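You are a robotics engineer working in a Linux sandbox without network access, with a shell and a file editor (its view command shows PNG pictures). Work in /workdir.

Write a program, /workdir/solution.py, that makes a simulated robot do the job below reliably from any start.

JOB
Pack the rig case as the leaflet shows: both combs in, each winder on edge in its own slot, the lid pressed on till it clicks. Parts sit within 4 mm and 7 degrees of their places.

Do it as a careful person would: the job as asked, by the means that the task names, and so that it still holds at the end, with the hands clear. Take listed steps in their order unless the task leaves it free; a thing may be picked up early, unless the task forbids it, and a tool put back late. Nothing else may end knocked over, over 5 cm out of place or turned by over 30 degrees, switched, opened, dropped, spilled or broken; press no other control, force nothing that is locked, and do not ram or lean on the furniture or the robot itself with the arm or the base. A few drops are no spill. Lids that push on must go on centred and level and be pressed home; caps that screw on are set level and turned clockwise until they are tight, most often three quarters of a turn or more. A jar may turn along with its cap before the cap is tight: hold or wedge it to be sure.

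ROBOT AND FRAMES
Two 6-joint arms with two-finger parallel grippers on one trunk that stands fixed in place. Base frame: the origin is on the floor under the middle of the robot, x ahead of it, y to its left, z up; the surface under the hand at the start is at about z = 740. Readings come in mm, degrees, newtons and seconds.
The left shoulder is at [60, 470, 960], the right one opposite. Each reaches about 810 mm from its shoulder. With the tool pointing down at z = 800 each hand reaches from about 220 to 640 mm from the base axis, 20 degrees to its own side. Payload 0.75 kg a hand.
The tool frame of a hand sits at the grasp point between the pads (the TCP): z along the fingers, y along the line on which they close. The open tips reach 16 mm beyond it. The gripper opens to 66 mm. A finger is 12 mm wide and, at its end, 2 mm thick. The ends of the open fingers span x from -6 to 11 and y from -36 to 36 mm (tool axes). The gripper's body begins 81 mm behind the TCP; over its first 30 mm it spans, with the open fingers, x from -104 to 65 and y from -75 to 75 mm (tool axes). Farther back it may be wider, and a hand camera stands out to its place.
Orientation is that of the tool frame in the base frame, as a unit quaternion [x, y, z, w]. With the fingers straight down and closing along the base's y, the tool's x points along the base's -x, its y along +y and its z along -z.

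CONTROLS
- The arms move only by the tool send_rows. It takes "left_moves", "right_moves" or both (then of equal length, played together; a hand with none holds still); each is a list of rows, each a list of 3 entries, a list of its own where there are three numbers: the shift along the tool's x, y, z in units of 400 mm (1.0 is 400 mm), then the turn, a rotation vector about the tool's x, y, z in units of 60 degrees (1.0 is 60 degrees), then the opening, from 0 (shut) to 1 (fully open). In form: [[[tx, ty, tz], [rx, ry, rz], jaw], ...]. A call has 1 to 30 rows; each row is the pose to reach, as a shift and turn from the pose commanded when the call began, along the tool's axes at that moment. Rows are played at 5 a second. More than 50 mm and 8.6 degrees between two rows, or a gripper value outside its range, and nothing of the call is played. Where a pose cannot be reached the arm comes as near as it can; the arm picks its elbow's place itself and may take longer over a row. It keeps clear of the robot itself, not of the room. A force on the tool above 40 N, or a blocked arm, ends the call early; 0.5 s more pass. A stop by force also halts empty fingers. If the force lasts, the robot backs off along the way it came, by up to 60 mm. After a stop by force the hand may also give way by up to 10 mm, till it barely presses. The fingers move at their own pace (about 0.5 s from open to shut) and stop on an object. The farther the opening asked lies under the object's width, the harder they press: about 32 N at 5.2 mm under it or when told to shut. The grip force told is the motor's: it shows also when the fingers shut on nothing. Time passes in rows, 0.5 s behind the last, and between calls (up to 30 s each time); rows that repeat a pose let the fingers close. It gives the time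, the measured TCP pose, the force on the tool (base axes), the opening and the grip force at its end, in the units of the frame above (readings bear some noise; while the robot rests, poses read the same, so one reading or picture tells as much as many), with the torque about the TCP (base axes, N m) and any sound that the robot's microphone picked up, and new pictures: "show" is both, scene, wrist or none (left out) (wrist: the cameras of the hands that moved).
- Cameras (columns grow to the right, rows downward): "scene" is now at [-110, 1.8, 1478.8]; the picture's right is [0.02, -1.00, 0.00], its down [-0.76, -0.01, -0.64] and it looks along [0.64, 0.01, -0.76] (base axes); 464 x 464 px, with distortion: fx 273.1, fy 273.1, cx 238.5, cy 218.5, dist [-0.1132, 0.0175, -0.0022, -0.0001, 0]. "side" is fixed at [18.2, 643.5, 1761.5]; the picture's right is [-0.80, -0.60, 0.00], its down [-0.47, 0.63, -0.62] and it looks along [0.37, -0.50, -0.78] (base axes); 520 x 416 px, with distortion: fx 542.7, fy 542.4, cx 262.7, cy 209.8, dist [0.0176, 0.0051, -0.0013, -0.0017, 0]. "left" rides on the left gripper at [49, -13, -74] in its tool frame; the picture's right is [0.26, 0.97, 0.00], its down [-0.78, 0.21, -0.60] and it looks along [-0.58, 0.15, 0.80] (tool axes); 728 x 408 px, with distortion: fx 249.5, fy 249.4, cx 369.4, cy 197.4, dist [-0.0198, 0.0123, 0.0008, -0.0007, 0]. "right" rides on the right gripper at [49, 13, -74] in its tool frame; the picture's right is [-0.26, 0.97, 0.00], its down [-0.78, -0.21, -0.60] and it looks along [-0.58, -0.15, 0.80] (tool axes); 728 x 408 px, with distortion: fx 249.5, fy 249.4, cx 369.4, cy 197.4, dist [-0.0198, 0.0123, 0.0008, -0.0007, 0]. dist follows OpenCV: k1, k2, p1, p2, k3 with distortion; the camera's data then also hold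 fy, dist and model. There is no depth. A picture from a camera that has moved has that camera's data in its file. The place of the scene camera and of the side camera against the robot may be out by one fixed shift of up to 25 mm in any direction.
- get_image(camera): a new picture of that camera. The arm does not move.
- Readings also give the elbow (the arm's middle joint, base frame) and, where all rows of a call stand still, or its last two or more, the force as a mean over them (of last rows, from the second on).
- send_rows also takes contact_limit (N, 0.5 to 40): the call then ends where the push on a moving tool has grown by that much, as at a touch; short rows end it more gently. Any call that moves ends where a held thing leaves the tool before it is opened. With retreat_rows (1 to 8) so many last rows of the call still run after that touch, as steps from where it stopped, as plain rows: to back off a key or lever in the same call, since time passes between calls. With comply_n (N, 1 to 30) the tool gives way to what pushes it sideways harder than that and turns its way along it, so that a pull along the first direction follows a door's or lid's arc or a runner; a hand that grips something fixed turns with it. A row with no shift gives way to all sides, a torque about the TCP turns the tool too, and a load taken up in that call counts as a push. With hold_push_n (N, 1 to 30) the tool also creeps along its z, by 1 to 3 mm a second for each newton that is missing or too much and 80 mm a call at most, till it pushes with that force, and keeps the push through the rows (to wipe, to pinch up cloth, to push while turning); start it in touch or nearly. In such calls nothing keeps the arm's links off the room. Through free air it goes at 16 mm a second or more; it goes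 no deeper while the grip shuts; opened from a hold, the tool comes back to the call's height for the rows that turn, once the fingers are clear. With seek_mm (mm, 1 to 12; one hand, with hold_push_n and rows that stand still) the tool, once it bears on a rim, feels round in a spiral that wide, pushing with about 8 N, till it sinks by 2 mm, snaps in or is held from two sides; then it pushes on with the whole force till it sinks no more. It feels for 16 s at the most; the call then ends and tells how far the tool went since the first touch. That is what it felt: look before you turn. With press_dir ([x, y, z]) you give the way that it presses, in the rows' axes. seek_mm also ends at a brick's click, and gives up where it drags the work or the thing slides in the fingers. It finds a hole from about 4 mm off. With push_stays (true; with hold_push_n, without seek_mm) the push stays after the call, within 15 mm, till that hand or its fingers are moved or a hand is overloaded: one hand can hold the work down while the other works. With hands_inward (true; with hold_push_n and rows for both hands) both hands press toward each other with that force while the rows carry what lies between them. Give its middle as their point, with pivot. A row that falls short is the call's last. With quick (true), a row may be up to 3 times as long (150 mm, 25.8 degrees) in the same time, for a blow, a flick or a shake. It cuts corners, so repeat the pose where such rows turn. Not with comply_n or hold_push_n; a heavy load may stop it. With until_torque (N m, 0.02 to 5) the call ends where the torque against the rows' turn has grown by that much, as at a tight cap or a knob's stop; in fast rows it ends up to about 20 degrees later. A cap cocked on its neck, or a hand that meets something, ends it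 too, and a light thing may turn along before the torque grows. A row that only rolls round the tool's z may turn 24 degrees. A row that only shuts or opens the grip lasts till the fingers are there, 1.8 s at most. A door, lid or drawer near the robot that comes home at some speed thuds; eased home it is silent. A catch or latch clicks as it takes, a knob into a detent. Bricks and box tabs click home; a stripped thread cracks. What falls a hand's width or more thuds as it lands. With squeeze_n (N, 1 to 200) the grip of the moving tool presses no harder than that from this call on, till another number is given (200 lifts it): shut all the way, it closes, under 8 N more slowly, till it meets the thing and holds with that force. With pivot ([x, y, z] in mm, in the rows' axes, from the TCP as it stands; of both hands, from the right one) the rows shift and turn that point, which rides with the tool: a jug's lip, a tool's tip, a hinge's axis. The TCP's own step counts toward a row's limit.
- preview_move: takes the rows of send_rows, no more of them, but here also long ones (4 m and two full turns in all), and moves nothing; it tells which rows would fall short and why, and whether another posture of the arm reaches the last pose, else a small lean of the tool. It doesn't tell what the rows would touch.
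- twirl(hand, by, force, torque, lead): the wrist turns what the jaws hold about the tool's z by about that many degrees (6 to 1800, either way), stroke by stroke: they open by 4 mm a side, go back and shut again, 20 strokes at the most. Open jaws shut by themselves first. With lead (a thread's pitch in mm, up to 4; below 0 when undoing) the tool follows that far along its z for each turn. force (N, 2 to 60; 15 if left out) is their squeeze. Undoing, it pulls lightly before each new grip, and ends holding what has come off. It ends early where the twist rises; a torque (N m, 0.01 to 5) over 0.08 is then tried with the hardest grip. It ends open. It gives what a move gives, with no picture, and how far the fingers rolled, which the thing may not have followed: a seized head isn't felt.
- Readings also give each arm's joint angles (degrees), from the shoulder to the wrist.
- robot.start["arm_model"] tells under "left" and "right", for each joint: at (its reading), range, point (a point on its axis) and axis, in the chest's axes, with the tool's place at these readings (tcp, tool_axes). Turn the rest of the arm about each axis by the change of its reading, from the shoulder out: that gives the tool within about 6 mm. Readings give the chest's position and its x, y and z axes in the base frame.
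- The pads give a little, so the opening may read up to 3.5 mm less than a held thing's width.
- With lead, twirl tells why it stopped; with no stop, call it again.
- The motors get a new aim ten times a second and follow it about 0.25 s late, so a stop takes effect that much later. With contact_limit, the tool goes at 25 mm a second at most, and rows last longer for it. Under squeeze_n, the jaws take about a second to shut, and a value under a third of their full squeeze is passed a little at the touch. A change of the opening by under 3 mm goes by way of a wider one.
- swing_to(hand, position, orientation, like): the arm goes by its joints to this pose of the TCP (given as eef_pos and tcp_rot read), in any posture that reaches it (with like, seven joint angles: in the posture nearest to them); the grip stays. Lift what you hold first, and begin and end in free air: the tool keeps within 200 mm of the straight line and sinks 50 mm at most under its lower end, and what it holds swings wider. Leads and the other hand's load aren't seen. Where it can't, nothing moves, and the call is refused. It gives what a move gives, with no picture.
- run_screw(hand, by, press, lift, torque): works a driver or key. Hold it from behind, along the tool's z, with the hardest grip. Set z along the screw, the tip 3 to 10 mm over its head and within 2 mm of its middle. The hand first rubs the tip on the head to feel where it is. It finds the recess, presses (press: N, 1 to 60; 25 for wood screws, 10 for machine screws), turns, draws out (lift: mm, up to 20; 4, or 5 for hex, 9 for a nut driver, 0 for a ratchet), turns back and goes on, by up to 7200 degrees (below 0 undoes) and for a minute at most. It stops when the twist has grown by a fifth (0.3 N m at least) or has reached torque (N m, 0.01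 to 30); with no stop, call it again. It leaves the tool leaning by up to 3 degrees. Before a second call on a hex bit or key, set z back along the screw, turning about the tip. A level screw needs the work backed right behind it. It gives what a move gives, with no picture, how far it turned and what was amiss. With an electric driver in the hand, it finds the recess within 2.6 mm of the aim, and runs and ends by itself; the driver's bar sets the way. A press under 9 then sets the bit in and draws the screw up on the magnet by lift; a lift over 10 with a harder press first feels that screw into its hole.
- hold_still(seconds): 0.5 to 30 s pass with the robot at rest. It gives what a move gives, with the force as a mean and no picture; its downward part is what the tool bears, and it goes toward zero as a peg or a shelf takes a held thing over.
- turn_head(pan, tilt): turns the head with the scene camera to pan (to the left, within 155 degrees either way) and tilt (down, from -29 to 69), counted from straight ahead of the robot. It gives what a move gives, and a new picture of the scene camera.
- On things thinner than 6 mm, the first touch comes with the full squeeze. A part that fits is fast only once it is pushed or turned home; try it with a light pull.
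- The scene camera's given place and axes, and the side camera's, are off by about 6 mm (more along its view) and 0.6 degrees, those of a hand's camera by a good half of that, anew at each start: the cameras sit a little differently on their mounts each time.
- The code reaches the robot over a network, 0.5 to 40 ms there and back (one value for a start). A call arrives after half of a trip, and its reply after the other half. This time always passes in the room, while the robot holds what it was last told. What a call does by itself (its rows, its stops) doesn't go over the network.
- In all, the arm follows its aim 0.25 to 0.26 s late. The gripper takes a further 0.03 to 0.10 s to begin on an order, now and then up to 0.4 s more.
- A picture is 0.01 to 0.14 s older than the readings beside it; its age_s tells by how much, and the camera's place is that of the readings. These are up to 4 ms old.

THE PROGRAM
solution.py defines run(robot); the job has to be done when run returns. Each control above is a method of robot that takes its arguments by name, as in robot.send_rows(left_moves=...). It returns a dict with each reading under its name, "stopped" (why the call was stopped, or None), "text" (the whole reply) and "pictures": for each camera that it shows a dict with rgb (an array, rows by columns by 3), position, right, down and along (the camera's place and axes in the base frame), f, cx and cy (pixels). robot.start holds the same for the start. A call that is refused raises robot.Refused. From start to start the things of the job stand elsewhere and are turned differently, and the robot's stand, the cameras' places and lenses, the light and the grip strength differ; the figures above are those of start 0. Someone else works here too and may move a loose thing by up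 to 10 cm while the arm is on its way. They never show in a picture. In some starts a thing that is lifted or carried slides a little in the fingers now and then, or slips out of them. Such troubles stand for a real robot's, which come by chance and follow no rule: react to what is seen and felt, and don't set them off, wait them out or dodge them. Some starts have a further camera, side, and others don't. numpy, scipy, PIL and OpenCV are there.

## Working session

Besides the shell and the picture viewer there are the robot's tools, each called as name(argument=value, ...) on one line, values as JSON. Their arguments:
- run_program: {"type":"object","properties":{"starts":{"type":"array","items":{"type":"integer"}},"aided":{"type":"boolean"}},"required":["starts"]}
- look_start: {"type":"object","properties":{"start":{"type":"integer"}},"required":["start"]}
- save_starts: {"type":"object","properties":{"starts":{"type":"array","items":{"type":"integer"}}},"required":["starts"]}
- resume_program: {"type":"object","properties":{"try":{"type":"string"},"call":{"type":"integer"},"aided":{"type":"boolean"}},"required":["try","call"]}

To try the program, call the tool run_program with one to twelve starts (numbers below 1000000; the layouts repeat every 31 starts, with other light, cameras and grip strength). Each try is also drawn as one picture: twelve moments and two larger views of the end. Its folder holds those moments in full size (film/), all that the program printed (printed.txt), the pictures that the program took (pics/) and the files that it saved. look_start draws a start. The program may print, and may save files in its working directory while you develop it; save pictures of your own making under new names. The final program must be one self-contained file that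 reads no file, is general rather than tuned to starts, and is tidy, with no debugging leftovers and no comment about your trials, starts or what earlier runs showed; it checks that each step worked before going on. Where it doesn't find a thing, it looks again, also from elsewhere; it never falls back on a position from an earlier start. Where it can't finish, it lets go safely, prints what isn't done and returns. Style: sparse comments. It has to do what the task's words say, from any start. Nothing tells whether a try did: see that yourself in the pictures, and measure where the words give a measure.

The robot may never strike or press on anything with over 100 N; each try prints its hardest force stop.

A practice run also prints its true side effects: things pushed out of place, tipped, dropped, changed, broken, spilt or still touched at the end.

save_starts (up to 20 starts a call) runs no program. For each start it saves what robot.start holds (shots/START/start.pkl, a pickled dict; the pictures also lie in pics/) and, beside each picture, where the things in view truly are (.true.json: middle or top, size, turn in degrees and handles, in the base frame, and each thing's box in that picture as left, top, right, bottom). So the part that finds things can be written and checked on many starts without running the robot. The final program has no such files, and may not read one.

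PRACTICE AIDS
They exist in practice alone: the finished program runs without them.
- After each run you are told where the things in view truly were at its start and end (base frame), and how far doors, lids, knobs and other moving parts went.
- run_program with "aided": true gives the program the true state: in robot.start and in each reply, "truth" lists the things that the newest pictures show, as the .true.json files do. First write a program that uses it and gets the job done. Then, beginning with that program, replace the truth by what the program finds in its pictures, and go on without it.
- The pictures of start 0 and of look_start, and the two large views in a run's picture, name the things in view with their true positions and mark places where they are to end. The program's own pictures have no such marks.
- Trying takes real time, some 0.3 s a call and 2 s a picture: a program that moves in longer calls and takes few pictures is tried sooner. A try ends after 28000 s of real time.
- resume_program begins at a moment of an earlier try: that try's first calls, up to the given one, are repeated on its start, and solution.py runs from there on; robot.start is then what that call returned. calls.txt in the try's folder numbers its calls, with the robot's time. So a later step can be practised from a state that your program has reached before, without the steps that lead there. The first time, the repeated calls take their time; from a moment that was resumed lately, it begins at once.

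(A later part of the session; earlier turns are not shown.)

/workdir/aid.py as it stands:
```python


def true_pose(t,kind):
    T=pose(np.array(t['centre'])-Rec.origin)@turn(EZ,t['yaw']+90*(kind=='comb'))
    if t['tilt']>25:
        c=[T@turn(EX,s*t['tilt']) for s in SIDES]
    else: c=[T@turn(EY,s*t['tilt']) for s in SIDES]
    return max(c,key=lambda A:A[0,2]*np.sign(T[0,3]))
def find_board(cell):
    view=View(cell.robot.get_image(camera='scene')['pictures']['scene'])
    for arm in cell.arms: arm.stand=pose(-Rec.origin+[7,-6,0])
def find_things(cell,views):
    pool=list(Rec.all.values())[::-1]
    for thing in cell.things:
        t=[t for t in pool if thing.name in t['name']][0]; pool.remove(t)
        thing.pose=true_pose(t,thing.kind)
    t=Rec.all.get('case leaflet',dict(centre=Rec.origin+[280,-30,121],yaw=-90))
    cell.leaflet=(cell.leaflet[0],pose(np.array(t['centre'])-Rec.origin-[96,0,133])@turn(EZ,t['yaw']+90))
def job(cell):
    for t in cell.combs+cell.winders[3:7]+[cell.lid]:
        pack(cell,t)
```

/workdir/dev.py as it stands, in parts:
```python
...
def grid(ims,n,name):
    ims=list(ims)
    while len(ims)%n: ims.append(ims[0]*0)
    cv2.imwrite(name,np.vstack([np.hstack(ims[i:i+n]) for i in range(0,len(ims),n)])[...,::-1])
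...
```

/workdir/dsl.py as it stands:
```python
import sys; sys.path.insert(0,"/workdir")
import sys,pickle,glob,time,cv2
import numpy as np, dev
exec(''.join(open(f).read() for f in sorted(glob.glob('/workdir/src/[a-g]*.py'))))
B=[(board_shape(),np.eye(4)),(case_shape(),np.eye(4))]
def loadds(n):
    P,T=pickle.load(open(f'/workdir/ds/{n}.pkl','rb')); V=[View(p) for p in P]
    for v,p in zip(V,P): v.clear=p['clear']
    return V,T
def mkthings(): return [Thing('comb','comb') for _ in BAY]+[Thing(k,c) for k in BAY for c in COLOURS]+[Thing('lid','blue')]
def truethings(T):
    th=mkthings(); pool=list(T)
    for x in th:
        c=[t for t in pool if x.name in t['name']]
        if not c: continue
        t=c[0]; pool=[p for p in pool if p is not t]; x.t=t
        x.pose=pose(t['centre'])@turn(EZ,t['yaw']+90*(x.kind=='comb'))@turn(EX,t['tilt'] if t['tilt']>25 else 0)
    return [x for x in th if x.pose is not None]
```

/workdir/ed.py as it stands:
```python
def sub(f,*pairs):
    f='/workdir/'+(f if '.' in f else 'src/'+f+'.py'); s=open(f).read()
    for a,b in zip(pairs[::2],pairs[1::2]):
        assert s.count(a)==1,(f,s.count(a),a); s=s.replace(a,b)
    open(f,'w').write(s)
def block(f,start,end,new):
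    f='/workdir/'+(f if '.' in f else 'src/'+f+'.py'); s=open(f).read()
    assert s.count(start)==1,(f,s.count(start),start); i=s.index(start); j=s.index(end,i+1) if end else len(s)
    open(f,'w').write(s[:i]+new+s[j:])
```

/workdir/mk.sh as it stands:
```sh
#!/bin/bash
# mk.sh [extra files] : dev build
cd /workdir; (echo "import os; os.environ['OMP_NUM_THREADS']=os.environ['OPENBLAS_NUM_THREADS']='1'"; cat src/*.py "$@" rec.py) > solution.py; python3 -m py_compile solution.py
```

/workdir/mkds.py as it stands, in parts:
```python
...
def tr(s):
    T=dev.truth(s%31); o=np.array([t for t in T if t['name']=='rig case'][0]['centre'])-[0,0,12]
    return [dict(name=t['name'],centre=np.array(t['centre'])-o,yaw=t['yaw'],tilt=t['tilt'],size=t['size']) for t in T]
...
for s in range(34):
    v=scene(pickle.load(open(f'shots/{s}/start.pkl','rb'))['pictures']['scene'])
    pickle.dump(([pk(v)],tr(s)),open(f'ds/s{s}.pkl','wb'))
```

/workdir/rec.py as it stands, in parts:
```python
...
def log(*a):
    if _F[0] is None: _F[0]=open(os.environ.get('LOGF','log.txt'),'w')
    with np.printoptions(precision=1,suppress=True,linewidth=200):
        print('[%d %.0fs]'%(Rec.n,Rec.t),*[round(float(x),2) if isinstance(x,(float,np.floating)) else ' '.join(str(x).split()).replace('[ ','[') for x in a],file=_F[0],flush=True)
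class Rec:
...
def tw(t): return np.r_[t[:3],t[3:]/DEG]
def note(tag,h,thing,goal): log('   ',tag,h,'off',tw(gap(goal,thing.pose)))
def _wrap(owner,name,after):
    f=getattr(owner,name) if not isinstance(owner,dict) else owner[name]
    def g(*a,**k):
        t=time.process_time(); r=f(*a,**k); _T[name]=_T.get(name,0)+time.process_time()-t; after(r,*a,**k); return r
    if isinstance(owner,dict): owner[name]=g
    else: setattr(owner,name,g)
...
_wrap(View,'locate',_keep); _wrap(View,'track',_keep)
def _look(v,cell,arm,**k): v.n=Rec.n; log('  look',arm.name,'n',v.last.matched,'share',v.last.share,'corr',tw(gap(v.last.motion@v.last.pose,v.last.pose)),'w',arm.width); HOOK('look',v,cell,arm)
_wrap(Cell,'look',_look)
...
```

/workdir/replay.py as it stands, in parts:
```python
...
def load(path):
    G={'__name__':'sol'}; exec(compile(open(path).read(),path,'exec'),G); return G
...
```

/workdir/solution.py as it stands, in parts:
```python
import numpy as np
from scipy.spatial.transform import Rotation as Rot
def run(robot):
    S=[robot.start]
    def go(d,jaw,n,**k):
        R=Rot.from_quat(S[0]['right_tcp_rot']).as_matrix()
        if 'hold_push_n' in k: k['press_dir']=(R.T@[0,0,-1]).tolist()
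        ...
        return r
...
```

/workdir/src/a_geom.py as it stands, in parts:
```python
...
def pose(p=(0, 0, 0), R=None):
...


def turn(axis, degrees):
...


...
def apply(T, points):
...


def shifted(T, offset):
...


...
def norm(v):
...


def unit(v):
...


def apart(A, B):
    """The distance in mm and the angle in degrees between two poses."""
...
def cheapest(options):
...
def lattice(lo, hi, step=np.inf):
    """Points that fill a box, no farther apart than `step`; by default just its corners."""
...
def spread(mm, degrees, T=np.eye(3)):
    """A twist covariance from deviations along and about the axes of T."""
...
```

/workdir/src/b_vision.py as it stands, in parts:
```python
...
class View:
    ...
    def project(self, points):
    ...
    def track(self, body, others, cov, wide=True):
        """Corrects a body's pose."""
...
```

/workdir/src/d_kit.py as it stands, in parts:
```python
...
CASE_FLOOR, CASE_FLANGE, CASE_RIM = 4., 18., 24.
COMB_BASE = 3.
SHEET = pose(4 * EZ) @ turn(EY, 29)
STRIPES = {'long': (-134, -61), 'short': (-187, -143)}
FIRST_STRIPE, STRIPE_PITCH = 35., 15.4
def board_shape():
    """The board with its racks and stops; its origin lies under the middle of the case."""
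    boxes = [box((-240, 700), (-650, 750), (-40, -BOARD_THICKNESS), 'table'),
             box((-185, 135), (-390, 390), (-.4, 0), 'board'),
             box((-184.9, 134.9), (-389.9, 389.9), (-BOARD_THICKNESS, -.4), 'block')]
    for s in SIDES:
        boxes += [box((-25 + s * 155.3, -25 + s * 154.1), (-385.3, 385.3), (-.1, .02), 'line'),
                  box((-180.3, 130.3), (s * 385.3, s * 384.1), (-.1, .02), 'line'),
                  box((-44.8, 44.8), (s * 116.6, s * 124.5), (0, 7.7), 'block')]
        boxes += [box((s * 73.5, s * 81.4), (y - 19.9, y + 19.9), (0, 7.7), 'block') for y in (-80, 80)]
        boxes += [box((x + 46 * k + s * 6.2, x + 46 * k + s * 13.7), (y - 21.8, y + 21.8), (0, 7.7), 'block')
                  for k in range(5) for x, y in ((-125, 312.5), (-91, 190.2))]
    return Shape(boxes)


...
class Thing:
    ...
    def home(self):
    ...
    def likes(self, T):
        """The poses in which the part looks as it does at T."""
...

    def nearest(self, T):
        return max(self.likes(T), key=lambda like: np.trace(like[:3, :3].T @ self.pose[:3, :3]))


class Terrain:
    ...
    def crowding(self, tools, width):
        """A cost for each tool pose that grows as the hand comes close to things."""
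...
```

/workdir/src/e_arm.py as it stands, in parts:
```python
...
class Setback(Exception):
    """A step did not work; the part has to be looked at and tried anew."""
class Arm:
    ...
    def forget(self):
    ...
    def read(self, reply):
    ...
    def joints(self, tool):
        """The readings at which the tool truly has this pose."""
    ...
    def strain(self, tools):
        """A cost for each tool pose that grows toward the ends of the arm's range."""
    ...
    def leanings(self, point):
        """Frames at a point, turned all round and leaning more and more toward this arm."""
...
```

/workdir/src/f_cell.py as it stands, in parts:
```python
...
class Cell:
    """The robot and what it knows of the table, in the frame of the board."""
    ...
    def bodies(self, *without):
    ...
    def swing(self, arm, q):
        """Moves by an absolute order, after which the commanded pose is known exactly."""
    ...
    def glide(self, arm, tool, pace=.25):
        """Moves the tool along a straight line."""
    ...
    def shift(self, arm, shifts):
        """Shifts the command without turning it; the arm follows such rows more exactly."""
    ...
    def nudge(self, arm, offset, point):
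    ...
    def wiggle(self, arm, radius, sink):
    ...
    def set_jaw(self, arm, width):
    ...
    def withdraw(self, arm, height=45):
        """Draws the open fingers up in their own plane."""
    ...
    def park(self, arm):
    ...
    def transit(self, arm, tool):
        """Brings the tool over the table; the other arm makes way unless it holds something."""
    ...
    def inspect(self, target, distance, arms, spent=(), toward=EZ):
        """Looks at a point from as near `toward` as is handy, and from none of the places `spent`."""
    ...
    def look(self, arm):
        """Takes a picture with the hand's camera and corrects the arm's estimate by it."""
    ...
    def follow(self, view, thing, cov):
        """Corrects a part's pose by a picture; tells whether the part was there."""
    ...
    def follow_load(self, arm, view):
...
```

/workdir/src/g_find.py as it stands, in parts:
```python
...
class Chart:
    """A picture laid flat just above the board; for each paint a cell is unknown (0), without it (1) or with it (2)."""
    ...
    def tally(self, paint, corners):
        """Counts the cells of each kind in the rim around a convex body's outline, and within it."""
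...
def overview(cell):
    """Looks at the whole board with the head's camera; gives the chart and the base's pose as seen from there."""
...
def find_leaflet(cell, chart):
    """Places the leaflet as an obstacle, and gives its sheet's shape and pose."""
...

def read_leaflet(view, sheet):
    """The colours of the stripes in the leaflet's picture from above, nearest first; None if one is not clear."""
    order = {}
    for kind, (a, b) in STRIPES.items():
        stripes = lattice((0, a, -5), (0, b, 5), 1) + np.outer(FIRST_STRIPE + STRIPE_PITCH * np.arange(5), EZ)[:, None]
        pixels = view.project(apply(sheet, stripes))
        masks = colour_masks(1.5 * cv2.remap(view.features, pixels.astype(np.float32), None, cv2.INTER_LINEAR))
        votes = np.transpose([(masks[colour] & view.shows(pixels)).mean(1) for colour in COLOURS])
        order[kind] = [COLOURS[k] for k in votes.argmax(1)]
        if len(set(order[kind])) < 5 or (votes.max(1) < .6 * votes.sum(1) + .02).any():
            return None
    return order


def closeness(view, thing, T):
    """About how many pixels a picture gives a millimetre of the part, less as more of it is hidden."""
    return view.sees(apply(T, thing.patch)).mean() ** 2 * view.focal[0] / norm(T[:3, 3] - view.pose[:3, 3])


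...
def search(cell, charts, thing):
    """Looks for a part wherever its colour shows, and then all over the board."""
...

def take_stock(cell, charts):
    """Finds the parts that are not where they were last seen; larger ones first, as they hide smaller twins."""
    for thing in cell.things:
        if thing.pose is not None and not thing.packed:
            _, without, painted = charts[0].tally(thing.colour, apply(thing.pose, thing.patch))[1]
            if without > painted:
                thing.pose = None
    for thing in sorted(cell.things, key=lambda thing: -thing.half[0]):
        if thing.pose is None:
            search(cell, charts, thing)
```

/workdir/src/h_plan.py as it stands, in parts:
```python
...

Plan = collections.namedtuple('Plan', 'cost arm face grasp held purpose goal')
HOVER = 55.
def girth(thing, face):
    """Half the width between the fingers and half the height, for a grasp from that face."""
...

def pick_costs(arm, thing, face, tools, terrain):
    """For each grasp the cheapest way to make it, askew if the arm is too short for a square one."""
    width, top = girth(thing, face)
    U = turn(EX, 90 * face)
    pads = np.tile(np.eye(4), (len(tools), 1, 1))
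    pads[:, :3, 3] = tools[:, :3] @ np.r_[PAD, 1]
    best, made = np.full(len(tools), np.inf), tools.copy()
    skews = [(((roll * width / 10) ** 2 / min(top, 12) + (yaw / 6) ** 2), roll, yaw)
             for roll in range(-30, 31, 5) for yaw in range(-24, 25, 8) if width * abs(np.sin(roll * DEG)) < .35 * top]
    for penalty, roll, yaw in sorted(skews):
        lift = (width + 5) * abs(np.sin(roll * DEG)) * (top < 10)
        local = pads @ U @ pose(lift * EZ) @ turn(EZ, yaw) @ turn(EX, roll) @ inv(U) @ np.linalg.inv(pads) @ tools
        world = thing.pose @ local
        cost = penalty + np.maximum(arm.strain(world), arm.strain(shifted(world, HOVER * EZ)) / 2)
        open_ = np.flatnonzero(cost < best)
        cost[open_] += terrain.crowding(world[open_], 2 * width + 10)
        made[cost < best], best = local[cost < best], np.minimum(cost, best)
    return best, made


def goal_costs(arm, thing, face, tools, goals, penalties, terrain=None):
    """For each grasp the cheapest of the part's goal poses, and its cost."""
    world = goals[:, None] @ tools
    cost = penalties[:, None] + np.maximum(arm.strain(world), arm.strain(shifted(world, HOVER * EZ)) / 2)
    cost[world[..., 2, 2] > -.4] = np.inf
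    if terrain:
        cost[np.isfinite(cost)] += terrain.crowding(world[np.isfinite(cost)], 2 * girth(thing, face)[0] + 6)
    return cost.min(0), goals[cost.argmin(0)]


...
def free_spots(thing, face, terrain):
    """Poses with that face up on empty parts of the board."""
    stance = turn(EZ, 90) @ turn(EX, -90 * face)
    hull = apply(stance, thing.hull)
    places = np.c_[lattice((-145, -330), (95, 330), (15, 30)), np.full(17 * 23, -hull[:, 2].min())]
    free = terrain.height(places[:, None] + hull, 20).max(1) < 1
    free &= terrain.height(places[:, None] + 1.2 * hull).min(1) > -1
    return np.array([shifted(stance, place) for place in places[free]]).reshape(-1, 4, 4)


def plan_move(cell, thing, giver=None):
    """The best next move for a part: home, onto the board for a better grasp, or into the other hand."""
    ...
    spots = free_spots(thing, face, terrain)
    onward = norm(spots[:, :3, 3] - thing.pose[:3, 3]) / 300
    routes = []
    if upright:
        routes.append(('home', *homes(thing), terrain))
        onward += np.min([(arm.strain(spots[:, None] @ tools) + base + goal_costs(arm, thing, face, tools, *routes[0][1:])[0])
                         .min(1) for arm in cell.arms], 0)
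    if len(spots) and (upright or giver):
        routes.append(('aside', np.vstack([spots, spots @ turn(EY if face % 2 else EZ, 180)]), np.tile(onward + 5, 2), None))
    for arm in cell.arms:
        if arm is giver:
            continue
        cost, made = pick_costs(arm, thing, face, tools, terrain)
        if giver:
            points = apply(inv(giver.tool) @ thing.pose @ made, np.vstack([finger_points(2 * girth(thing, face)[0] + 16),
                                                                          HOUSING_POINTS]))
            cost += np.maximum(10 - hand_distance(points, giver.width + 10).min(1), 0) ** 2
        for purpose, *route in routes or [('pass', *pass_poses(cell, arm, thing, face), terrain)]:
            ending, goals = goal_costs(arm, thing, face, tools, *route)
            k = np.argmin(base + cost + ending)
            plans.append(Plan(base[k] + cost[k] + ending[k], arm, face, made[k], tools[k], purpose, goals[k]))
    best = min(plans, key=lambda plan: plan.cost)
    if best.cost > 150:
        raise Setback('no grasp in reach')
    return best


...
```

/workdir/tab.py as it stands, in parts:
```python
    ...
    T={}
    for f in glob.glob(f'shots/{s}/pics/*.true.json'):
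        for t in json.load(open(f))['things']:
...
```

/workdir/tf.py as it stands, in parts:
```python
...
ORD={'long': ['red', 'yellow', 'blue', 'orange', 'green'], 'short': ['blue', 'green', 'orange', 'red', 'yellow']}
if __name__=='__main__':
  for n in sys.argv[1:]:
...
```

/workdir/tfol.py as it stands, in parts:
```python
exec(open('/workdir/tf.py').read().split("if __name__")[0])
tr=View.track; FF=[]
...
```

View /workdir/v/a.png

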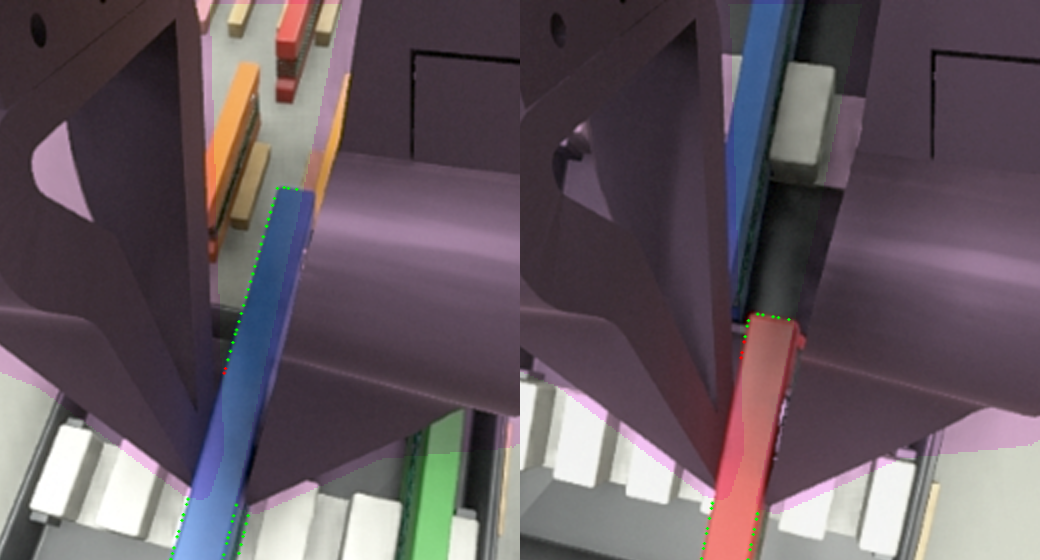

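```bash
cd /workdir && cat > src/i_pack.py <<'E'


# ---------------------------------------------------------------- picking and placing

def approach(cell, thing, giver):
    """Brings a hand over the part and looks, until the part is seen to lie as planned."""
    for round_ in range(4):
        plan, before = plan_move(cell, thing, giver), thing.pose
        normal = (thing.pose @ turn(EX, 90 * plan.face))[:3, 2]
        plan.arm.jaw = 2 * girth(thing, plan.face)[0] + 30 if giver else WIDE
        cell.transit(plan.arm, shifted(thing.pose @ plan.grasp, HOVER * normal))
        view = cell.look(plan.arm)
        if not cell.follow(view, thing, spread([4, 4, 2], [2.5, 2.5, 4])):
            thing.pose = thing.pose if giver else None
            raise Setback('not where it was')
        if not (round_ or giver) and strike_missing(cell, Chart(view), thing):
            take_stock(cell)
        elif max(apart(before, thing.pose)) < 6:
            return plan
    raise Setback('does not lie still')


def pick(cell, thing, giver=None):
    """Takes the part from where it lies, or from the other hand."""
    plan = approach(cell, thing, giver)
    arm, width, terrain = plan.arm, 2 * girth(thing, plan.face)[0], cell.terrain(thing)
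    normal, tool = (thing.pose @ turn(EX, 90 * plan.face))[:3, 2], thing.pose @ plan.grasp
    arm.jaw = plan.span + min((16, 13, 10, 7), key=lambda room: terrain.crowding(tool, plan.span + room) - room / 4)
    cell.glide(arm, shifted(tool, 20 * normal), pace=.2)
    for step, height in enumerate((12, 4, 0, 0)):
        if step == 2 and not cell.follow(cell.look(arm), thing, spread(1.5, 2)):
            raise Setback('not seen between the fingers')
        pad = apply(arm.tool, PAD)
        miss = apply(thing.pose @ plan.grasp, PAD) + height * normal - pad
        if norm(miss) > 1.2:
            cell.nudge(arm, miss, pad)
    note('grasp', thing, arm.tool @ inv(plan.grasp))
    cell.set_jaw(arm, 0)
    if not width - 5 < arm.width < plan.span + 4:
        raise Setback('the fingers missed it')
    arm.load, arm.grip = thing, inv(plan.held)
    if giver:
        giver.load = None
        cell.set_jaw(giver, giver.width + 12)
        cell.withdraw(giver, 55)
        cell.park(giver)
    else:
        cell.glide(arm, shifted(arm.tool, (52 - apply(thing.pose, thing.hull)[:, 2].min()) * EZ), pace=.3)
    cell.follow_load(arm, cell.look(arm))
    return plan


def observe(cell, arm, homing):
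    """Corrects the load's pose and, on its way home, that of the case and of the comb that takes it."""
    view, base = cell.look(arm), arm.load.base
    if homing:
        combs = [(comb, inv(cell.case.pose) @ comb.pose) for comb in cell.combs if comb.packed]
        cell.follow(view, cell.case, spread([.8, .8, .1], [.05, .05, .3]))
        for comb, seat in combs:
            comb.pose = cell.case.pose @ seat
        if base is not cell.case:
            cell.follow(view, base, spread([.4, .4, .1], [.05, .05, .2]))
        cell.follow_load(arm, view)


def lower(cell, arm, goal, rims):
    """Brings the load over the pose goal() and feels it down past rims at these heights; tells if it got past."""
    thing, top, bottom = arm.load, max(rims, default=0), min(rims, default=0)

    def miss():
        return apply(goal() @ inv(thing.pose), thing.foot) - thing.foot

    observe(cell, arm, rims)
    for height in (16, 11, 7):
        cell.glide(arm, shifted(goal(), (top + height) * EZ) @ inv(arm.grip), pace=.2)
        note('aligned', thing, goal())
        if not rims or abs(gap(thing.pose, goal())[5]) < (1 if thing.winder else .3) * DEG:
            break
    observe(cell, arm, rims)
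    held_up = wiggles = 0
    for _ in range(36):
        offset = miss()
        height = -offset[2]
        blocked = held_up > 3 and arm.force[2] > 3 or held_up > 10
        note('p %.1f f %.1f w %d' % (held_up, arm.force[2], wiggles), thing, goal())
        if height < .8 or blocked and (wiggles == 3 or not rims or height < (7 if thing.winder else 3)):
            break
        if blocked:
            wiggles, step = wiggles + 1, 1
            cell.wiggle(arm, 1.5 + 1.5 * wiggles, step)
            observe(cell, arm, rims)
        else:
            wary = norm(offset[:2] * [1, .5 if thing.winder else 1]) > .5 and any(0 < height - rim < 5 for rim in rims)
            step = 1.5 if wary else min(3.5 if height > bottom - 2 else 5, height + .5)
            gain = np.interp(norm(offset[:2]), (1, 4), (.55, .8))
            cell.nudge(arm, np.r_[np.clip(gain * offset[:2], -3, 3), -step], thing.foot)
        held_up = max(.85 * held_up + step - (height + miss()[2]), 0)
    return not rims or -miss()[2] < bottom - 2.5


def place(cell, arm, goal, homing):
    """Sets the load down at a pose, lets go, and looks where it came to lie."""
    thing = arm.load
    base = thing.base if homing else cell.case
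    seat = inv(base.pose) @ goal
    cell.transit(arm, shifted(goal, 50 * EZ) @ inv(arm.grip))
    for _ in range(2):
        if lower(cell, arm, lambda: base.pose @ seat, RIMS[thing.kind] if homing else ()):
            break
        cell.glide(arm, shifted(goal, 45 * EZ) @ inv(arm.grip))
    else:
        raise Setback('does not go in')
    let_go(cell, arm)
    if not cell.follow(cell.look(arm), thing, spread([2, 2, 3], 3)):
        thing.pose = None
        raise Setback('not where it was set down')
    note('released', thing, goal)


def let_go(cell, arm):
    arm.load = None
    if not arm.jaw:
        cell.set_jaw(arm, arm.width + 10)
    cell.withdraw(arm)
    arm.jaw = WIDE


def pack(cell, thing):
    """Brings a part to its place, by way of the other hand or the board where one grasp will not do."""
    for _ in range(4):
        plan = pick(cell, thing)
        if plan.purpose == 'pass':
            cell.transit(plan.arm, plan.goal @ inv(plan.arm.grip))
            cell.follow_load(plan.arm, cell.look(plan.arm))
            plan = pick(cell, thing, plan.arm)
        place(cell, plan.arm, plan.goal, plan.purpose == 'home')
        if plan.purpose == 'home':
            break
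    if not thing.check_seat():
        raise Setback('does not sit right')


def recover(cell):
    """Takes the hands clear of the work, setting down on the board what they hold."""
    for arm in sorted(set(cell.arms) - cell.parked, key=lambda arm: bool(arm.load)):
        with contextlib.suppress(Setback):
            if arm.load:
                cell.withdraw(arm, 30)
                place(cell, arm, plan_aside(cell, arm), False)
                continue
        with contextlib.suppress(Setback):
            let_go(cell, arm)


def press_lid(cell):
    """Presses beside the handle with shut fingers until the lid clicks."""
    def spot():
        return cell.lid.pose[:3, 3] + [-22, 0, -1.5]

    arm, tool = plan_press(cell, spot())
    cell.transit(arm, shifted(tool, 45 * EZ))
    cell.set_jaw(arm, 0)
    cell.glide(arm, shifted(tool, 14 * EZ), pace=.2)
    for _ in range(25):
        cell.shift(arm, np.outer([2, 4], -EZ))
        note('press %.1f %s' % (arm.force[2], np.round(apply(arm.tool, TIP) - spot(), 1)))
        if arm.force[2] > (20 if cell.clicked else 33):
            break
    cell.withdraw(arm, 55)
    if not cell.clicked:
        raise Setback('no click')
E
cat > src/j_run.py <<'E'


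# ---------------------------------------------------------------- the job

TRIES = 8
SURVEY = [(0, 70), (-140, 110), (-110, 290), (100, 290), (120, 110)]


def calibrate(cell, arm):
    """Looks over this arm's half of the board until it is known where its hand truly is; gives the charts."""
    for distance in (250, 220, 290):
        views = [cell.inspect(np.array([x, y * arm.side, 0.]), distance, [arm]) for x, y in SURVEY]
        if all(view.located for view in views[-3:]) and arm.mount_share > .75:
            arm.calibrated = True
            return [Chart(view) for view in views if view.located]
        arm.forget()
    raise Setback(f'the {arm.name} hand cannot make out the board')


def give_seats(cell, order):
    for comb, (kind, y) in zip(cell.combs, BAY.items()):
        comb.base, comb.seat = cell.case, pose((0, y, CASE_FLOOR + comb.half[2]))
        for winder in cell.winders:
            if winder.kind == kind:
                x, z = (order[kind].index(winder.colour) - 2) * SLOT_PITCH, COMB_BASE - comb.half[2] + winder.half[2]
                winder.base, winder.seat = comb, pose((x, 0, z)) @ turn(EZ, 90)
    cell.lid.base, cell.lid.seat = cell.case, pose((CASE_FLANGE + cell.lid.half[2]) * EZ) @ turn(EZ, 90)


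def prepare(cell):
    for arm in cell.arms:
        cell.swing(arm, cell.PARK)
        cell.parked.add(arm)
    chart, stand = overview(cell)
    sheet, charts = find_leaflet(cell, chart), [chart]
    for arm in cell.arms:
        arm.stand = stand
        charts += calibrate(cell, arm)
    give_seats(cell, read_leaflet(cell, *sheet))
    take_stock(cell, charts)
    if all(comb.pose is not None for comb in cell.combs):
        cell.combs[0].pose, cell.combs[1].pose = sorted((comb.pose for comb in cell.combs), key=lambda T: -T[1, 3])


def next_part(cell, tries):
    """The leaflet's order; within a step the far slots come first, as the hand leans over the near ones."""
    steps = ['comb', *BAY, 'lid']
    return min((thing for thing in cell.things if not thing.packed), default=cell.lid,
               key=lambda thing: (steps.index(thing.kind), tries[thing] // 3, -thing.seat[0, 3]))


def work(cell):
    tries, checked = collections.Counter(), False
    while not (cell.clicked and cell.lid.packed):
        thing = next_part(cell, tries)
        tries[thing] += 1
        if tries[thing] > TRIES:
            raise Setback(f'gave up on the {thing.name}')
        try:
            if any(part.pose is None for part in cell.things):
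                take_stock(cell)
            if thing.pose is None:
                raise Setback('not found')
            if thing is not cell.lid:
                checked = False
                pack(cell, thing)
                continue
            checked = checked or audit(cell, cell.combs + cell.winders)
            if checked:
                close_case(cell)
        except Setback as trouble:
            print(f'{thing.name}: {trouble}')
            recover(cell)


def close_case(cell):
    if not cell.lid.check_seat():
        cell.clicked = False
        pack(cell, cell.lid)
    press_lid(cell)
    audit(cell, [cell.lid])


def run(robot):
    cell = Cell(robot)
    try:
        prepare(cell)
        work(cell)
    except Setback as trouble:
        left_out = ', '.join(thing.name for thing in cell.things if not thing.packed)
        print(f'Stopped: {trouble}. Not in place: {left_out or "nothing"}. The lid is not pressed home.')
    else:
        print('The case is packed and its lid has clicked.')
    for arm in cell.arms:
        with contextlib.suppress(Setback):
            cell.park(arm)
E
python3 - <<'E'
from ed import *
sub('d_kit',"COMB_BASE = 3.\n","COMB_BASE = 3.\nRIMS = {'comb': (20, 12), 'long': (17, 14), 'short': (14,), 'lid': (6,)}\n",
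'''    def nearest(self, T):
        return max(self.likes(T), key=lambda like: np.trace(like[:3, :3].T @ self.pose[:3, :3]))
''','''    def check_seat(self):
        """Notes and tells whether the part was last seen in its place."""
        self.packed = False
        if self.pose is not None and self.base.pose is not None:
            self.pose = min(self.likes(self.pose), key=lambda like: apart(like, self.home)[1])
            mm, degrees = apart(self.pose, self.home)
            self.packed = mm < 2.8 and degrees < (5 if self.winder else 2)
        return self.packed
''')
sub('g_find','def read_leaflet(view, sheet):','def read_stripes(view, sheet):','''def closeness(view''','''def read_leaflet(cell, shape, sheet):
    panel, spent = apply(sheet, (0, np.mean(list(STRIPES.values())), FIRST_STRIPE + 2 * STRIPE_PITCH)), []
    for distance in (230, 190, 270, 170):
        view = cell.inspect(panel, distance, cell.arms, spent, unit(EZ - sheet[:3, 0] * 2))
        spent.append(view.pose[:3, 3])
        order = read_stripes(view, view.track((shape, sheet), cell.bodies(), spread([6, 6, .5], [.2, .5, 2])).pose)
        note('leaflet %s' % order)
        if order:
            return order
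    raise Setback('the leaflet cannot be read')


def closeness(view''')
block('g_find','def take_stock',None,'''def strike_missing(cell, chart, *sure):
    """Forgets the loose parts that the chart shows not to be where they were; tells if there were any."""
    missing = []
    for thing in cell.things:
        if thing.pose is not None and not thing.packed and thing not in sure:
            _, without, painted = chart.tally(thing.colour, apply(thing.pose, thing.patch))[1]
            if without > 1.5 * painted + 30:
                note('missing %s %d %d' % (thing.name, without, painted))
                missing.append(thing)
                thing.pose = None
    return bool(missing)


def take_stock(cell, charts=None):
    """Finds the parts whose place is not known; larger ones first, as they hide smaller twins."""
    charts = charts or [overview(cell)[0]]
    strike_missing(cell, charts[0])
    for thing in sorted(cell.things, key=lambda thing: -thing.half[0]):
        if thing.pose is None:
            search(cell, charts, thing)
            thing.check_seat()


def audit(cell, things):
    """Looks into the case from several sides; tells whether these parts all sit in their places."""
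    spent, doubtful, unseen = [], list(things), set(things)
    while doubtful and len(spent) < 4:
        view = cell.inspect(doubtful[0].pose[:3, 3] * [0, 1, 1], 170, cell.arms, spent)
        spent.append(view.pose[:3, 3])
        cell.follow(view, cell.case, spread([.8, .8, .1], [.05, .05, .3]))
        for thing in doubtful[:]:
            if closeness(view, thing, thing.pose) > .5 and cell.follow(view, thing, spread(1.5, 1.5)):
                unseen.discard(thing)
                if thing.check_seat():
                    doubtful.remove(thing)
    for thing in unseen:
        thing.pose, thing.packed = None, False
    return not doubtful
''')
sub('h_plan',"'cost arm face grasp held purpose goal'","'cost arm face grasp span held purpose goal'")
block('h_plan','def pick_costs','def goal_costs','''def pick_costs(arm, thing, face, tools, terrain):
    """For each grasp the cheapest way to make it, askew if the arm is too short for a square one."""
    width, top = girth(thing, face)
    U = turn(EX, 90 * face)
    pads = np.tile(np.eye(4), (len(tools), 1, 1))
    pads[:, :3, 3] = tools[:, :3] @ np.r_[PAD, 1]
    best, made, spans = np.full(len(tools), np.inf), tools.copy(), np.zeros(len(tools))
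    skews = [(((roll * width / 10) ** 2 / min(top, 12) + (yaw / 6) ** 2), roll, yaw)
             for roll in range(-30, 31, 5) for yaw in range(-40, 41, 8) if width * abs(np.sin(roll * DEG)) < .35 * top]
    for penalty, roll, yaw in sorted(skews):
        lift = (width + 5) * abs(np.sin(roll * DEG)) * (top < 10)
        span = (2 * width + 10 * abs(np.sin(yaw * DEG))) / np.cos(yaw * DEG)
        local = pads @ U @ pose(lift * EZ) @ turn(EZ, yaw) @ turn(EX, roll) @ inv(U) @ np.linalg.inv(pads) @ tools
        world = thing.pose @ local
        cost = penalty + np.maximum(arm.strain(world), arm.strain(shifted(world, HOVER * EZ)) / 2)
        hopeful = np.flatnonzero(cost < best)
        cost[hopeful] += terrain.crowding(world[hopeful], span + 10)
        better = cost < best
        best[better], made[better], spans[better] = cost[better], local[better], span
    return best, made, spans


''')
sub('h_plan',"cost, made = pick_costs","cost, made, spans = pick_costs","made[k], tools[k], purpose","made[k], spans[k], tools[k], purpose",
"best = min(plans, key=lambda plan: plan.cost)","best = cheapest(plans)")
open('src/h_plan.py','a').write('''

def plan_aside(cell, arm):
    """A free place on the board for what the hand holds."""
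    thing, terrain = arm.load, cell.terrain()
    face = thing.face(-arm.tool[:3, 2])
    spots = free_spots(thing, face, terrain)
    way = norm(spots[:, :3, 3] - thing.pose[:3, 3]) / 100 - 2 * spots[:, :3, 0] @ thing.pose[:3, 0]
    cost = way + arm.strain(spots @ inv(arm.grip))
    if not np.isfinite(cost).any():
        raise Setback('no free place in reach')
    return spots[cost.argmin()]


def plan_press(cell, spot):
    """The arm and the pose of its shut fingers that can press hardest on a point of the lid."""
    terrain, options = cell.terrain(), []
    for arm in cell.arms:
        tools = arm.leanings(spot) @ DOWN @ pose(-TIP)
        cost = arm.strain(shifted(tools, -50 * EZ)) + arm.strain(shifted(tools, HOVER * EZ)) + 8 * tools[:, 2, 2]
        cost += terrain.crowding(shifted(tools, 5 * EZ), 0) + 4 * abs(tools[:, 2, 1]) + .5 * (arm in cell.parked)
        options.append((cost.min(), arm, tools[cost.argmin()]))
    return cheapest(options)[1:]
''')
sub('h_plan',"    return np.array([shifted(stance, place) for place in places[free]]).reshape(-1, 4, 4)",
"    return np.array([pose(place) @ turn(EZ, yaw) @ stance for place in places[free] for yaw in (0, 180)]).reshape(-1, 4, 4)",
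"np.vstack([spots, spots @ turn(EY if face % 2 else EZ, 180)]), np.tile(onward + 5, 2), None))","spots, onward + 5, None))")
sub('i_pack','''    def spot():
        return cell.lid.pose[:3, 3] + [-22, 0, -1.5]

    arm, tool = plan_press(cell, spot())''','''    spot = cell.lid.pose[:3, 3] + [-22, 0, -1.5]
    arm, tool = plan_press(cell, spot)''',"- spot(), 1)","- spot, 1)")
block('rec.py','def note(','def _wrap','''def note(tag,thing=None,goal=None): log('   ',tag,*(['off',tw(gap(goal,thing.pose))] if thing else []))
_print=print
def print(*a,**k):
    _print(*a,**k)
    if 'file' not in k: log('SAY',*a)
''')
sub('rec.py',"log('  look',arm.name,","log('  look',arm.name,'' if v.located else 'UNLOCATED','' if arm.calibrated else 'mount %.2f'%arm.mount_share,")
E
cat > plantest.py <<'E'
import os,sys,pickle,json,glob
os.environ['LOGF']='/dev/stdout'
exec(open('/workdir/solution.py').read())
exec(open('/workdir/aid.py').read())
class R: pass
for s in eval(sys.argv[1]):
    r=R(); r.start=pickle.load(open(f'shots/{s}/start.pkl','rb'))
    Rec.all={}
    for f in glob.glob(f'shots/{s}/pics/*.true.json'):
        for t in json.load(open(f))['things']:
            if 'size' in t: Rec.all[t['name']+(str(t['centre']) if 'comb' in t['name'] else '')]=t
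    Rec.origin=np.array(Rec.all['rig case']['centre'])-[0,0,12]
    cell=Cell(r)
    for arm in cell.arms: arm.stand=pose(-Rec.origin)
    try: find_things(cell,None)
    except Exception as e: _print(s,'skip',repr(e)); continue
    give_seats(cell,{'long': ['red', 'yellow', 'blue', 'orange', 'green'], 'short': ['blue', 'green', 'orange', 'red', 'yellow']})
    cell.combs[0].pose, cell.combs[1].pose = sorted((comb.pose for comb in cell.combs), key=lambda T: -T[1, 3])
    _print('==',s,Rec.origin,flush=True)
    for _ in range(13):
        t=next_part(cell,collections.Counter())
        giver=None
        for k in range(4):
            try: p=plan_move(cell,t,giver)
            except Setback as e: _print('FAIL',t.name,t.pose[:3,3],t.pose[:3,0],e,flush=True); break
            t.pose=p.goal
            if giver: giver.load=None
            giver=None
            if p.purpose=='home': break
            if p.purpose=='pass':
                giver=p.arm; giver.q=giver.joints(p.goal@p.held); giver.width=28; giver.load=t
        t.pose=t.home; t.packed=True
    a,T=plan_press(cell,t.pose[:3,3]+[-22,0,-1.5]); _print('PRESS',a.name,np.round(a.joints(T)/DEG),T[2,:3].round(2),flush=True)
E
./mk.sh; export OMP_NUM_THREADS=1; (python3 plantest.py "range(0,16)" | cat > /tmp/p1.txt &  python3 plantest.py "range(16,31)" | cat > /tmp/p2.txt; wait); cat /tmp/p1.txt /tmp/p2.txt | sed 's/\[0 0s\] PLAN//' | awk '/==|FAIL|skip/ {print; next} {for(i=1;i<=NF;i++) if($i=="cost" && $(i+1)>14) print}'; grep PRESS /tmp/p1.txt
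```

```text
== 0 [557.  -5. 752.]
== 1 [507. -55. 752.]
== 2 [ 507. -155.  752.]
 long orange winder at [145. 212. 3.] left aside cost 20.86 face 0 pad [-24. 0. 8.] pitch 40.0 skew [20. 1.4 7.9] goal [-130. 120. 15.] lean 0.0
FAIL short blue winder [163. 351.  -1.] [-0.43837115 -0.89879405  0.        ] no grasp in reach
== 3 [507.  45. 752.]
 short yellow winder at [-207. -37. -7.] right pass cost 14.76 face 3 pad [24. -0. 2.9] pitch 16.0 skew [0. 0. 0.] goal [-125. -45. 75.] lean 45.0
FAIL short green winder [160.  61.  -7.] [-0.12186934 -0.99254615  0.        ] no grasp in reach
== 4 [557.  -5. 752.]
 short blue winder at [130. 113. 15.] left home cost 15.51 face 0 pad [-24. 0. 8.] pitch 40.0 skew [20. 1.4 7.9] goal [-52.3 -68.8 22. ] lean 2.0
== 5 [507.  -5. 752.]
== 6 [ 507. -105.  752.]
 short yellow winder at [172. 331. -1.] left pass cost 25.24 face 1 pad [0. 0. 3.8] pitch 40.0 skew [-0. -0. -24.] goal [-125. 105. 75.] lean 45.0
 short blue winder at [155. 253. -7.] left pass cost 55.65 face 3 pad [24. -0. 3.6] pitch 32.0 skew [0. -0. 16.] goal [-125. 105. 75.] lean 45.0
== 7 [507.  45. 752.]
== 8 [507.  45. 752.]
== 9 [507. -55. 752.]
== 10 [557.  -5. 752.]
 comb at [-208. 39. -4.] right home cost 16.78 face 0 pad [13. 0. 5.5] pitch 16.0 skew [5. 0. -0.] goal [0. -68.8 12.5] lean 0.0
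 long orange winder at [144. 177. 3.] left home cost 17.67 face 0 pad [-36. 0. 8.] pitch 32.0 skew [20. 1.4 7.9] goal [25.7 45.6 22. ] lean 2.0
== 11 [457. -55. 752.]
 comb at [-143. 106. 8.] left home cost 14.77 face 0 pad [39. 0. 1.5] pitch 16.0 skew [-0. -0. 8.] goal [0. 45.6 12.5] lean 0.0
== 12 [ 457. -105.  752.]
== 13 [507.  45. 752.]
== 14 [ 507. -105.  752.]
== 15 [ 507. -105.  752.]
== 16 [ 557. -155.  752.]
 short yellow winder at [123. 41. 15.] right home cost 28.83 face 0 pad [0. 0. 8.] pitch 24.0 skew [-29.8 -4.2 15.6] goal [52. -68.8 22. ] lean 0.0
 short green winder at [93. 190. 15.] left aside cost 22.12 face 0 pad [-24. 0. 8.] pitch 40.0 skew [25. 1.7 7.9] goal [-130. 180. 15.] lean 0.0
== 17 [507. -55. 752.]
== 18 [507.  45. 752.]
== 19 [ 507. -155.  752.]
== 20 [507. -55. 752.]
== 21 [ 507. -155.  752.]
== 22 [507. -55. 752.]
== 23 [507.  -5. 752.]
 long yellow winder at [-200. 88. -7.] left pass cost 42.51 face 3 pad [36. -0. 3.4] pitch 24.0 skew [5. 0. -0.] goal [-125. 5. 75.] lean 45.0
== 24 [507. -55. 752.]
 short green winder at [148. 97. 3.] left aside cost 24.3 face 0 pad [24. 0. 8.] pitch 40.0 skew [-25. -1.7 7.9] goal [-115. 90. 15.] lean 0.0
 short blue winder at [162. 303. -7.] left pass cost 40.31 face 3 pad [24. -0. 3.6] pitch 32.0 skew [-4.9 -1. 24. ] goal [-125. 55. 75.] lean 45.0
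== 25 [557.  -5. 752.]
 short blue winder at [122. 109. 15.] left home cost 38.55 face 0 pad [-24. 0. 8.] pitch 40.0 skew [29.6 6.3 23.4] goal [-52.3 -68.8 22. ] lean 2.0
== 26 [ 507. -155.  752.]
 short green winder at [123. 183. 15.] left aside cost 20.4 face 0 pad [-24. 0. 8.] pitch 40.0 skew [20. 1.4 7.9] goal [-130. 180. 15.] lean 0.0
 short blue winder at [157. -27. -7.] right pass cost 68.37 face 3 pad [-24. 0. 3.6] pitch 32.0 skew [-5. 0.7 -16. ] goal [-125. 155. 75.] lean 45.0
== 27 [557.  -5. 752.]
 short red winder at [-203. 71. -7.] left pass cost 42.49 face 1 pad [-24. 0. 2.9] pitch 16.0 skew [-5. -0. -0.] goal [-125. 5. 75.] lean 45.0
 short blue winder at [132. 95. 15.] left home cost 43.15 face 0 pad [24. 0. 12.] pitch 40.0 skew [-29.6 -6.3 23.4] goal [-52.3 -68.8 22. ] lean 2.0
== 28 [507.  -5. 752.]
 long orange winder at [159. 243. -7.] left pass cost 50.36 face 3 pad [36. -0. 3.6] pitch 32.0 skew [0. 0. 8.] goal [-125. 5. 75.] lean 45.0
 short orange winder at [-210. 205. -7.] left pass cost 21.64 face 3 pad [24. 0. 1.8] pitch -0.0 skew [5. -0. -0.] goal [-125. 5. 75.] lean 45.0
== 29 [557.  -5. 752.]
 short yellow winder at [102. 67. 15.] left aside cost 32.3 face 0 pad [-24. 0. 8.] pitch 32.0 skew [30. 2.1 7.8] goal [-115. 60. 15.] lean 0.0
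 short green winder at [131. 241. 15.] left aside cost 14.89 face 0 pad [0. 0. 8.] pitch 24.0 skew [-20. -1.4 7.9] goal [-130. 60. 15.] lean 0.0
== 30 [557.  -5. 752.]
 short yellow winder at [148. 222. 3.] left aside cost 26.04 face 0 pad [12. 0. 8.] pitch 24.0 skew [-25. -1.7 7.9] goal [-115. 90. 15.] lean 0.0
 short green winder at [124. 90. 15.] left aside cost 31.83 face 0 pad [12. 0. 8.] pitch 40.0 skew [-29.8 -4.2 15.6] goal [-115. 30. 15.] lean 0.0
PRESS right [44. 54. 56.  0. 40.  4.] [-0.5   0.04 -0.87]
PRESS right [ 44.  52.  55.  -0.  62. -16.] [-0.17 -0.05 -0.98]
PRESS right [36. 46. 68. -0. 67. 36.] [-0.  0. -1.]
PRESS left [-45.  54.  52.   0.  64.  15.] [-0.17  0.04 -0.98]
PRESS right [44. 54. 56.  0. 40.  4.] [-0.5   0.04 -0.87]
PRESS right [48. 53. 56.  0. 51.  8.] [-0.34  0.05 -0.94]
PRESS right [40. 53. 54. -0. 73. 40.] [-0.  0. -1.]
PRESS left [-45.  54.  52.   0.  64.  15.] [-0.17  0.04 -0.98]
PRESS left [-45.  54.  52.   0.  64.  15.] [-0.17  0.04 -0.98]
PRESS right [ 44.  52.  55.  -0.  62. -16.] [-0.17 -0.05 -0.98]
PRESS right [44. 54. 56.  0. 40.  4.] [-0.5   0.04 -0.87]
PRESS right [48. 52. 54. -0. 73. 48.] [-0.  0. -1.]
PRESS right [44. 44. 70. -0. 66. 44.] [-0.  0. -1.]
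PRESS left [-45.  54.  52.   0.  64.  15.] [-0.17  0.04 -0.98]
PRESS right [40. 53. 54. -0. 74. 40.] [-0.  0. -1.]
PRESS right [40. 53. 54. -0. 73. 40.] [-0.  0. -1.]
```

```bash
cd /workdir && export OMP_NUM_THREADS=1 && cat > tmap.py <<'E'
exec(open('/workdir/tf.py').read().split("if __name")[0])
ims=[]
for s in eval(sys.argv[1]):
    V,T=loadds('s%d'%s); v=V[0]; v.reach,v.spacing=2000,1.7; th=truethings(T)
    g=lattice((-330,-560,-12),(330,600,-12),2).reshape(331,581,2,3)[:,:,0]
    im=cv2.remap(v.rgb,v.project(g).astype(np.float32),None,1); im=(255*(im/255)**.7).astype(np.uint8)
    def pl(P,c): cv2.polylines(im,[cv2.convexHull(np.round((P[:,:2]-[-330,-560])/2)[:,::-1].astype(np.int32))],True,c,1)
    for t in th: pl(apply(t.pose,t.hull),(255,0,255) if t.t['tilt']>25 else (255,255,255))
    pl(lattice((-185,-390,0),(135,390,0)),(0,255,255))
    for t in T:
        if 'leaflet' in t['name']: pl(apply(pose(t['centre'])@turn(EZ,t['yaw']+90),lattice((-96,-210,0),(96,210,0))),(255,255,0))
    im=np.ascontiguousarray(im[::-1,::-1]); cv2.putText(im,str(s),(5,20),0,.7,(0,255,0),2); ims.append(im)
    print(s,[(t.name[:9],t.t['centre'].round().tolist(),t.t['yaw'],t.t['tilt']) for t in th if t.t['tilt']>25])
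dev.grid(ims,3,'v/a.png')
E
python3 tmap.py "(2,3,6,11,23,24,26,27,28)"
```

```text
2 [('comb', [-196.0, 45.0, 3.0], -178.0, 38), ('short blu', [163.0, 351.0, -1.0], -116.0, 101)]
3 [('short yel', [-207.0, -37.0, -7.0], -100.0, 90), ('short gre', [160.0, 61.0, -7.0], -97.0, 90)]
6 [('short yel', [172.0, 331.0, -1.0], -135.0, 95), ('short blu', [155.0, 253.0, -7.0], 97.0, 90)]
11 [('short red', [-214.0, 151.0, -7.0], -74.0, 90), ('short blu', [166.0, 330.0, -7.0], -105.0, 90)]
23 [('long yell', [-200.0, 88.0, -7.0], -90.0, 90)]
24 [('long blue', [-214.0, 303.0, -7.0], 103.0, 90), ('short blu', [162.0, 303.0, -7.0], 75.0, 90)]
26 [('short blu', [157.0, -27.0, -7.0], 86.0, 90)]
27 [('long oran', [-213.0, 269.0, -7.0], -83.0, 90), ('short red', [-203.0, 71.0, -7.0], 89.0, 90)]
28 [('long oran', [159.0, 243.0, -7.0], 94.0, 90), ('short ora', [-210.0, 205.0, -7.0], -92.0, 90)]
```

View /workdir/v/a.png

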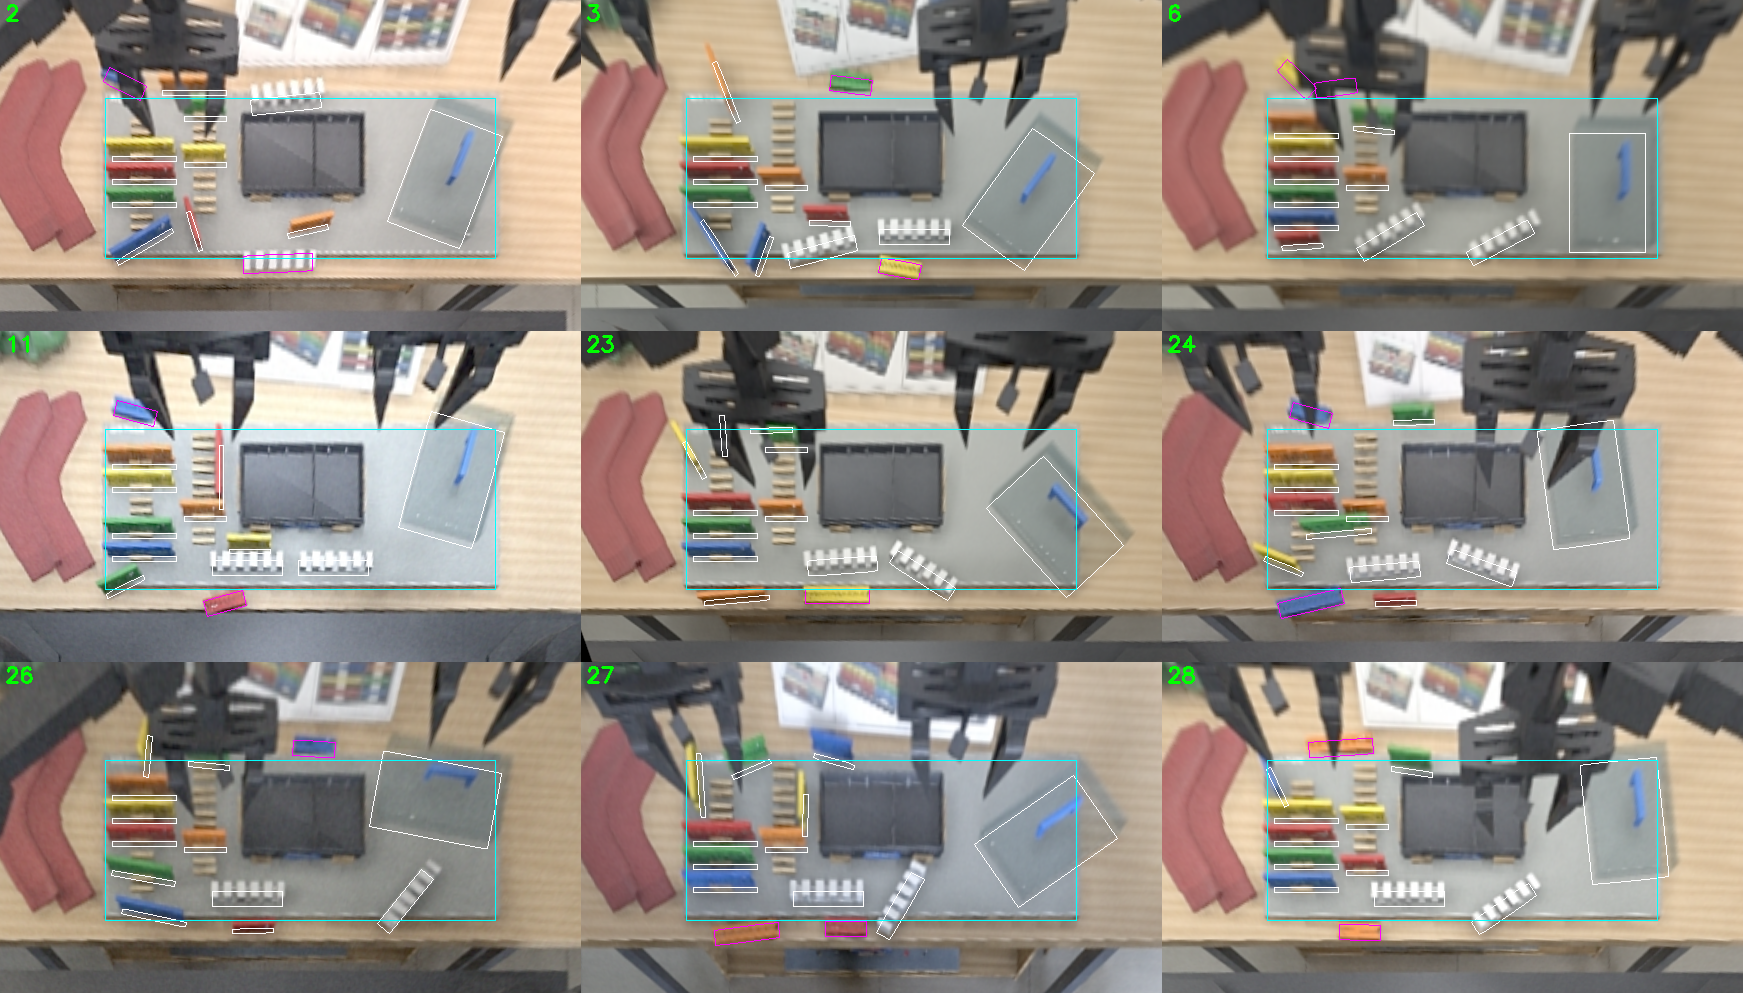

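```bash
cd /workdir && python3 - <<'E'
from ed import *
sub('d_kit',"box((-240, 700)","box((-225, 700)")
E
./mk.sh
```

```text
(no output)
```

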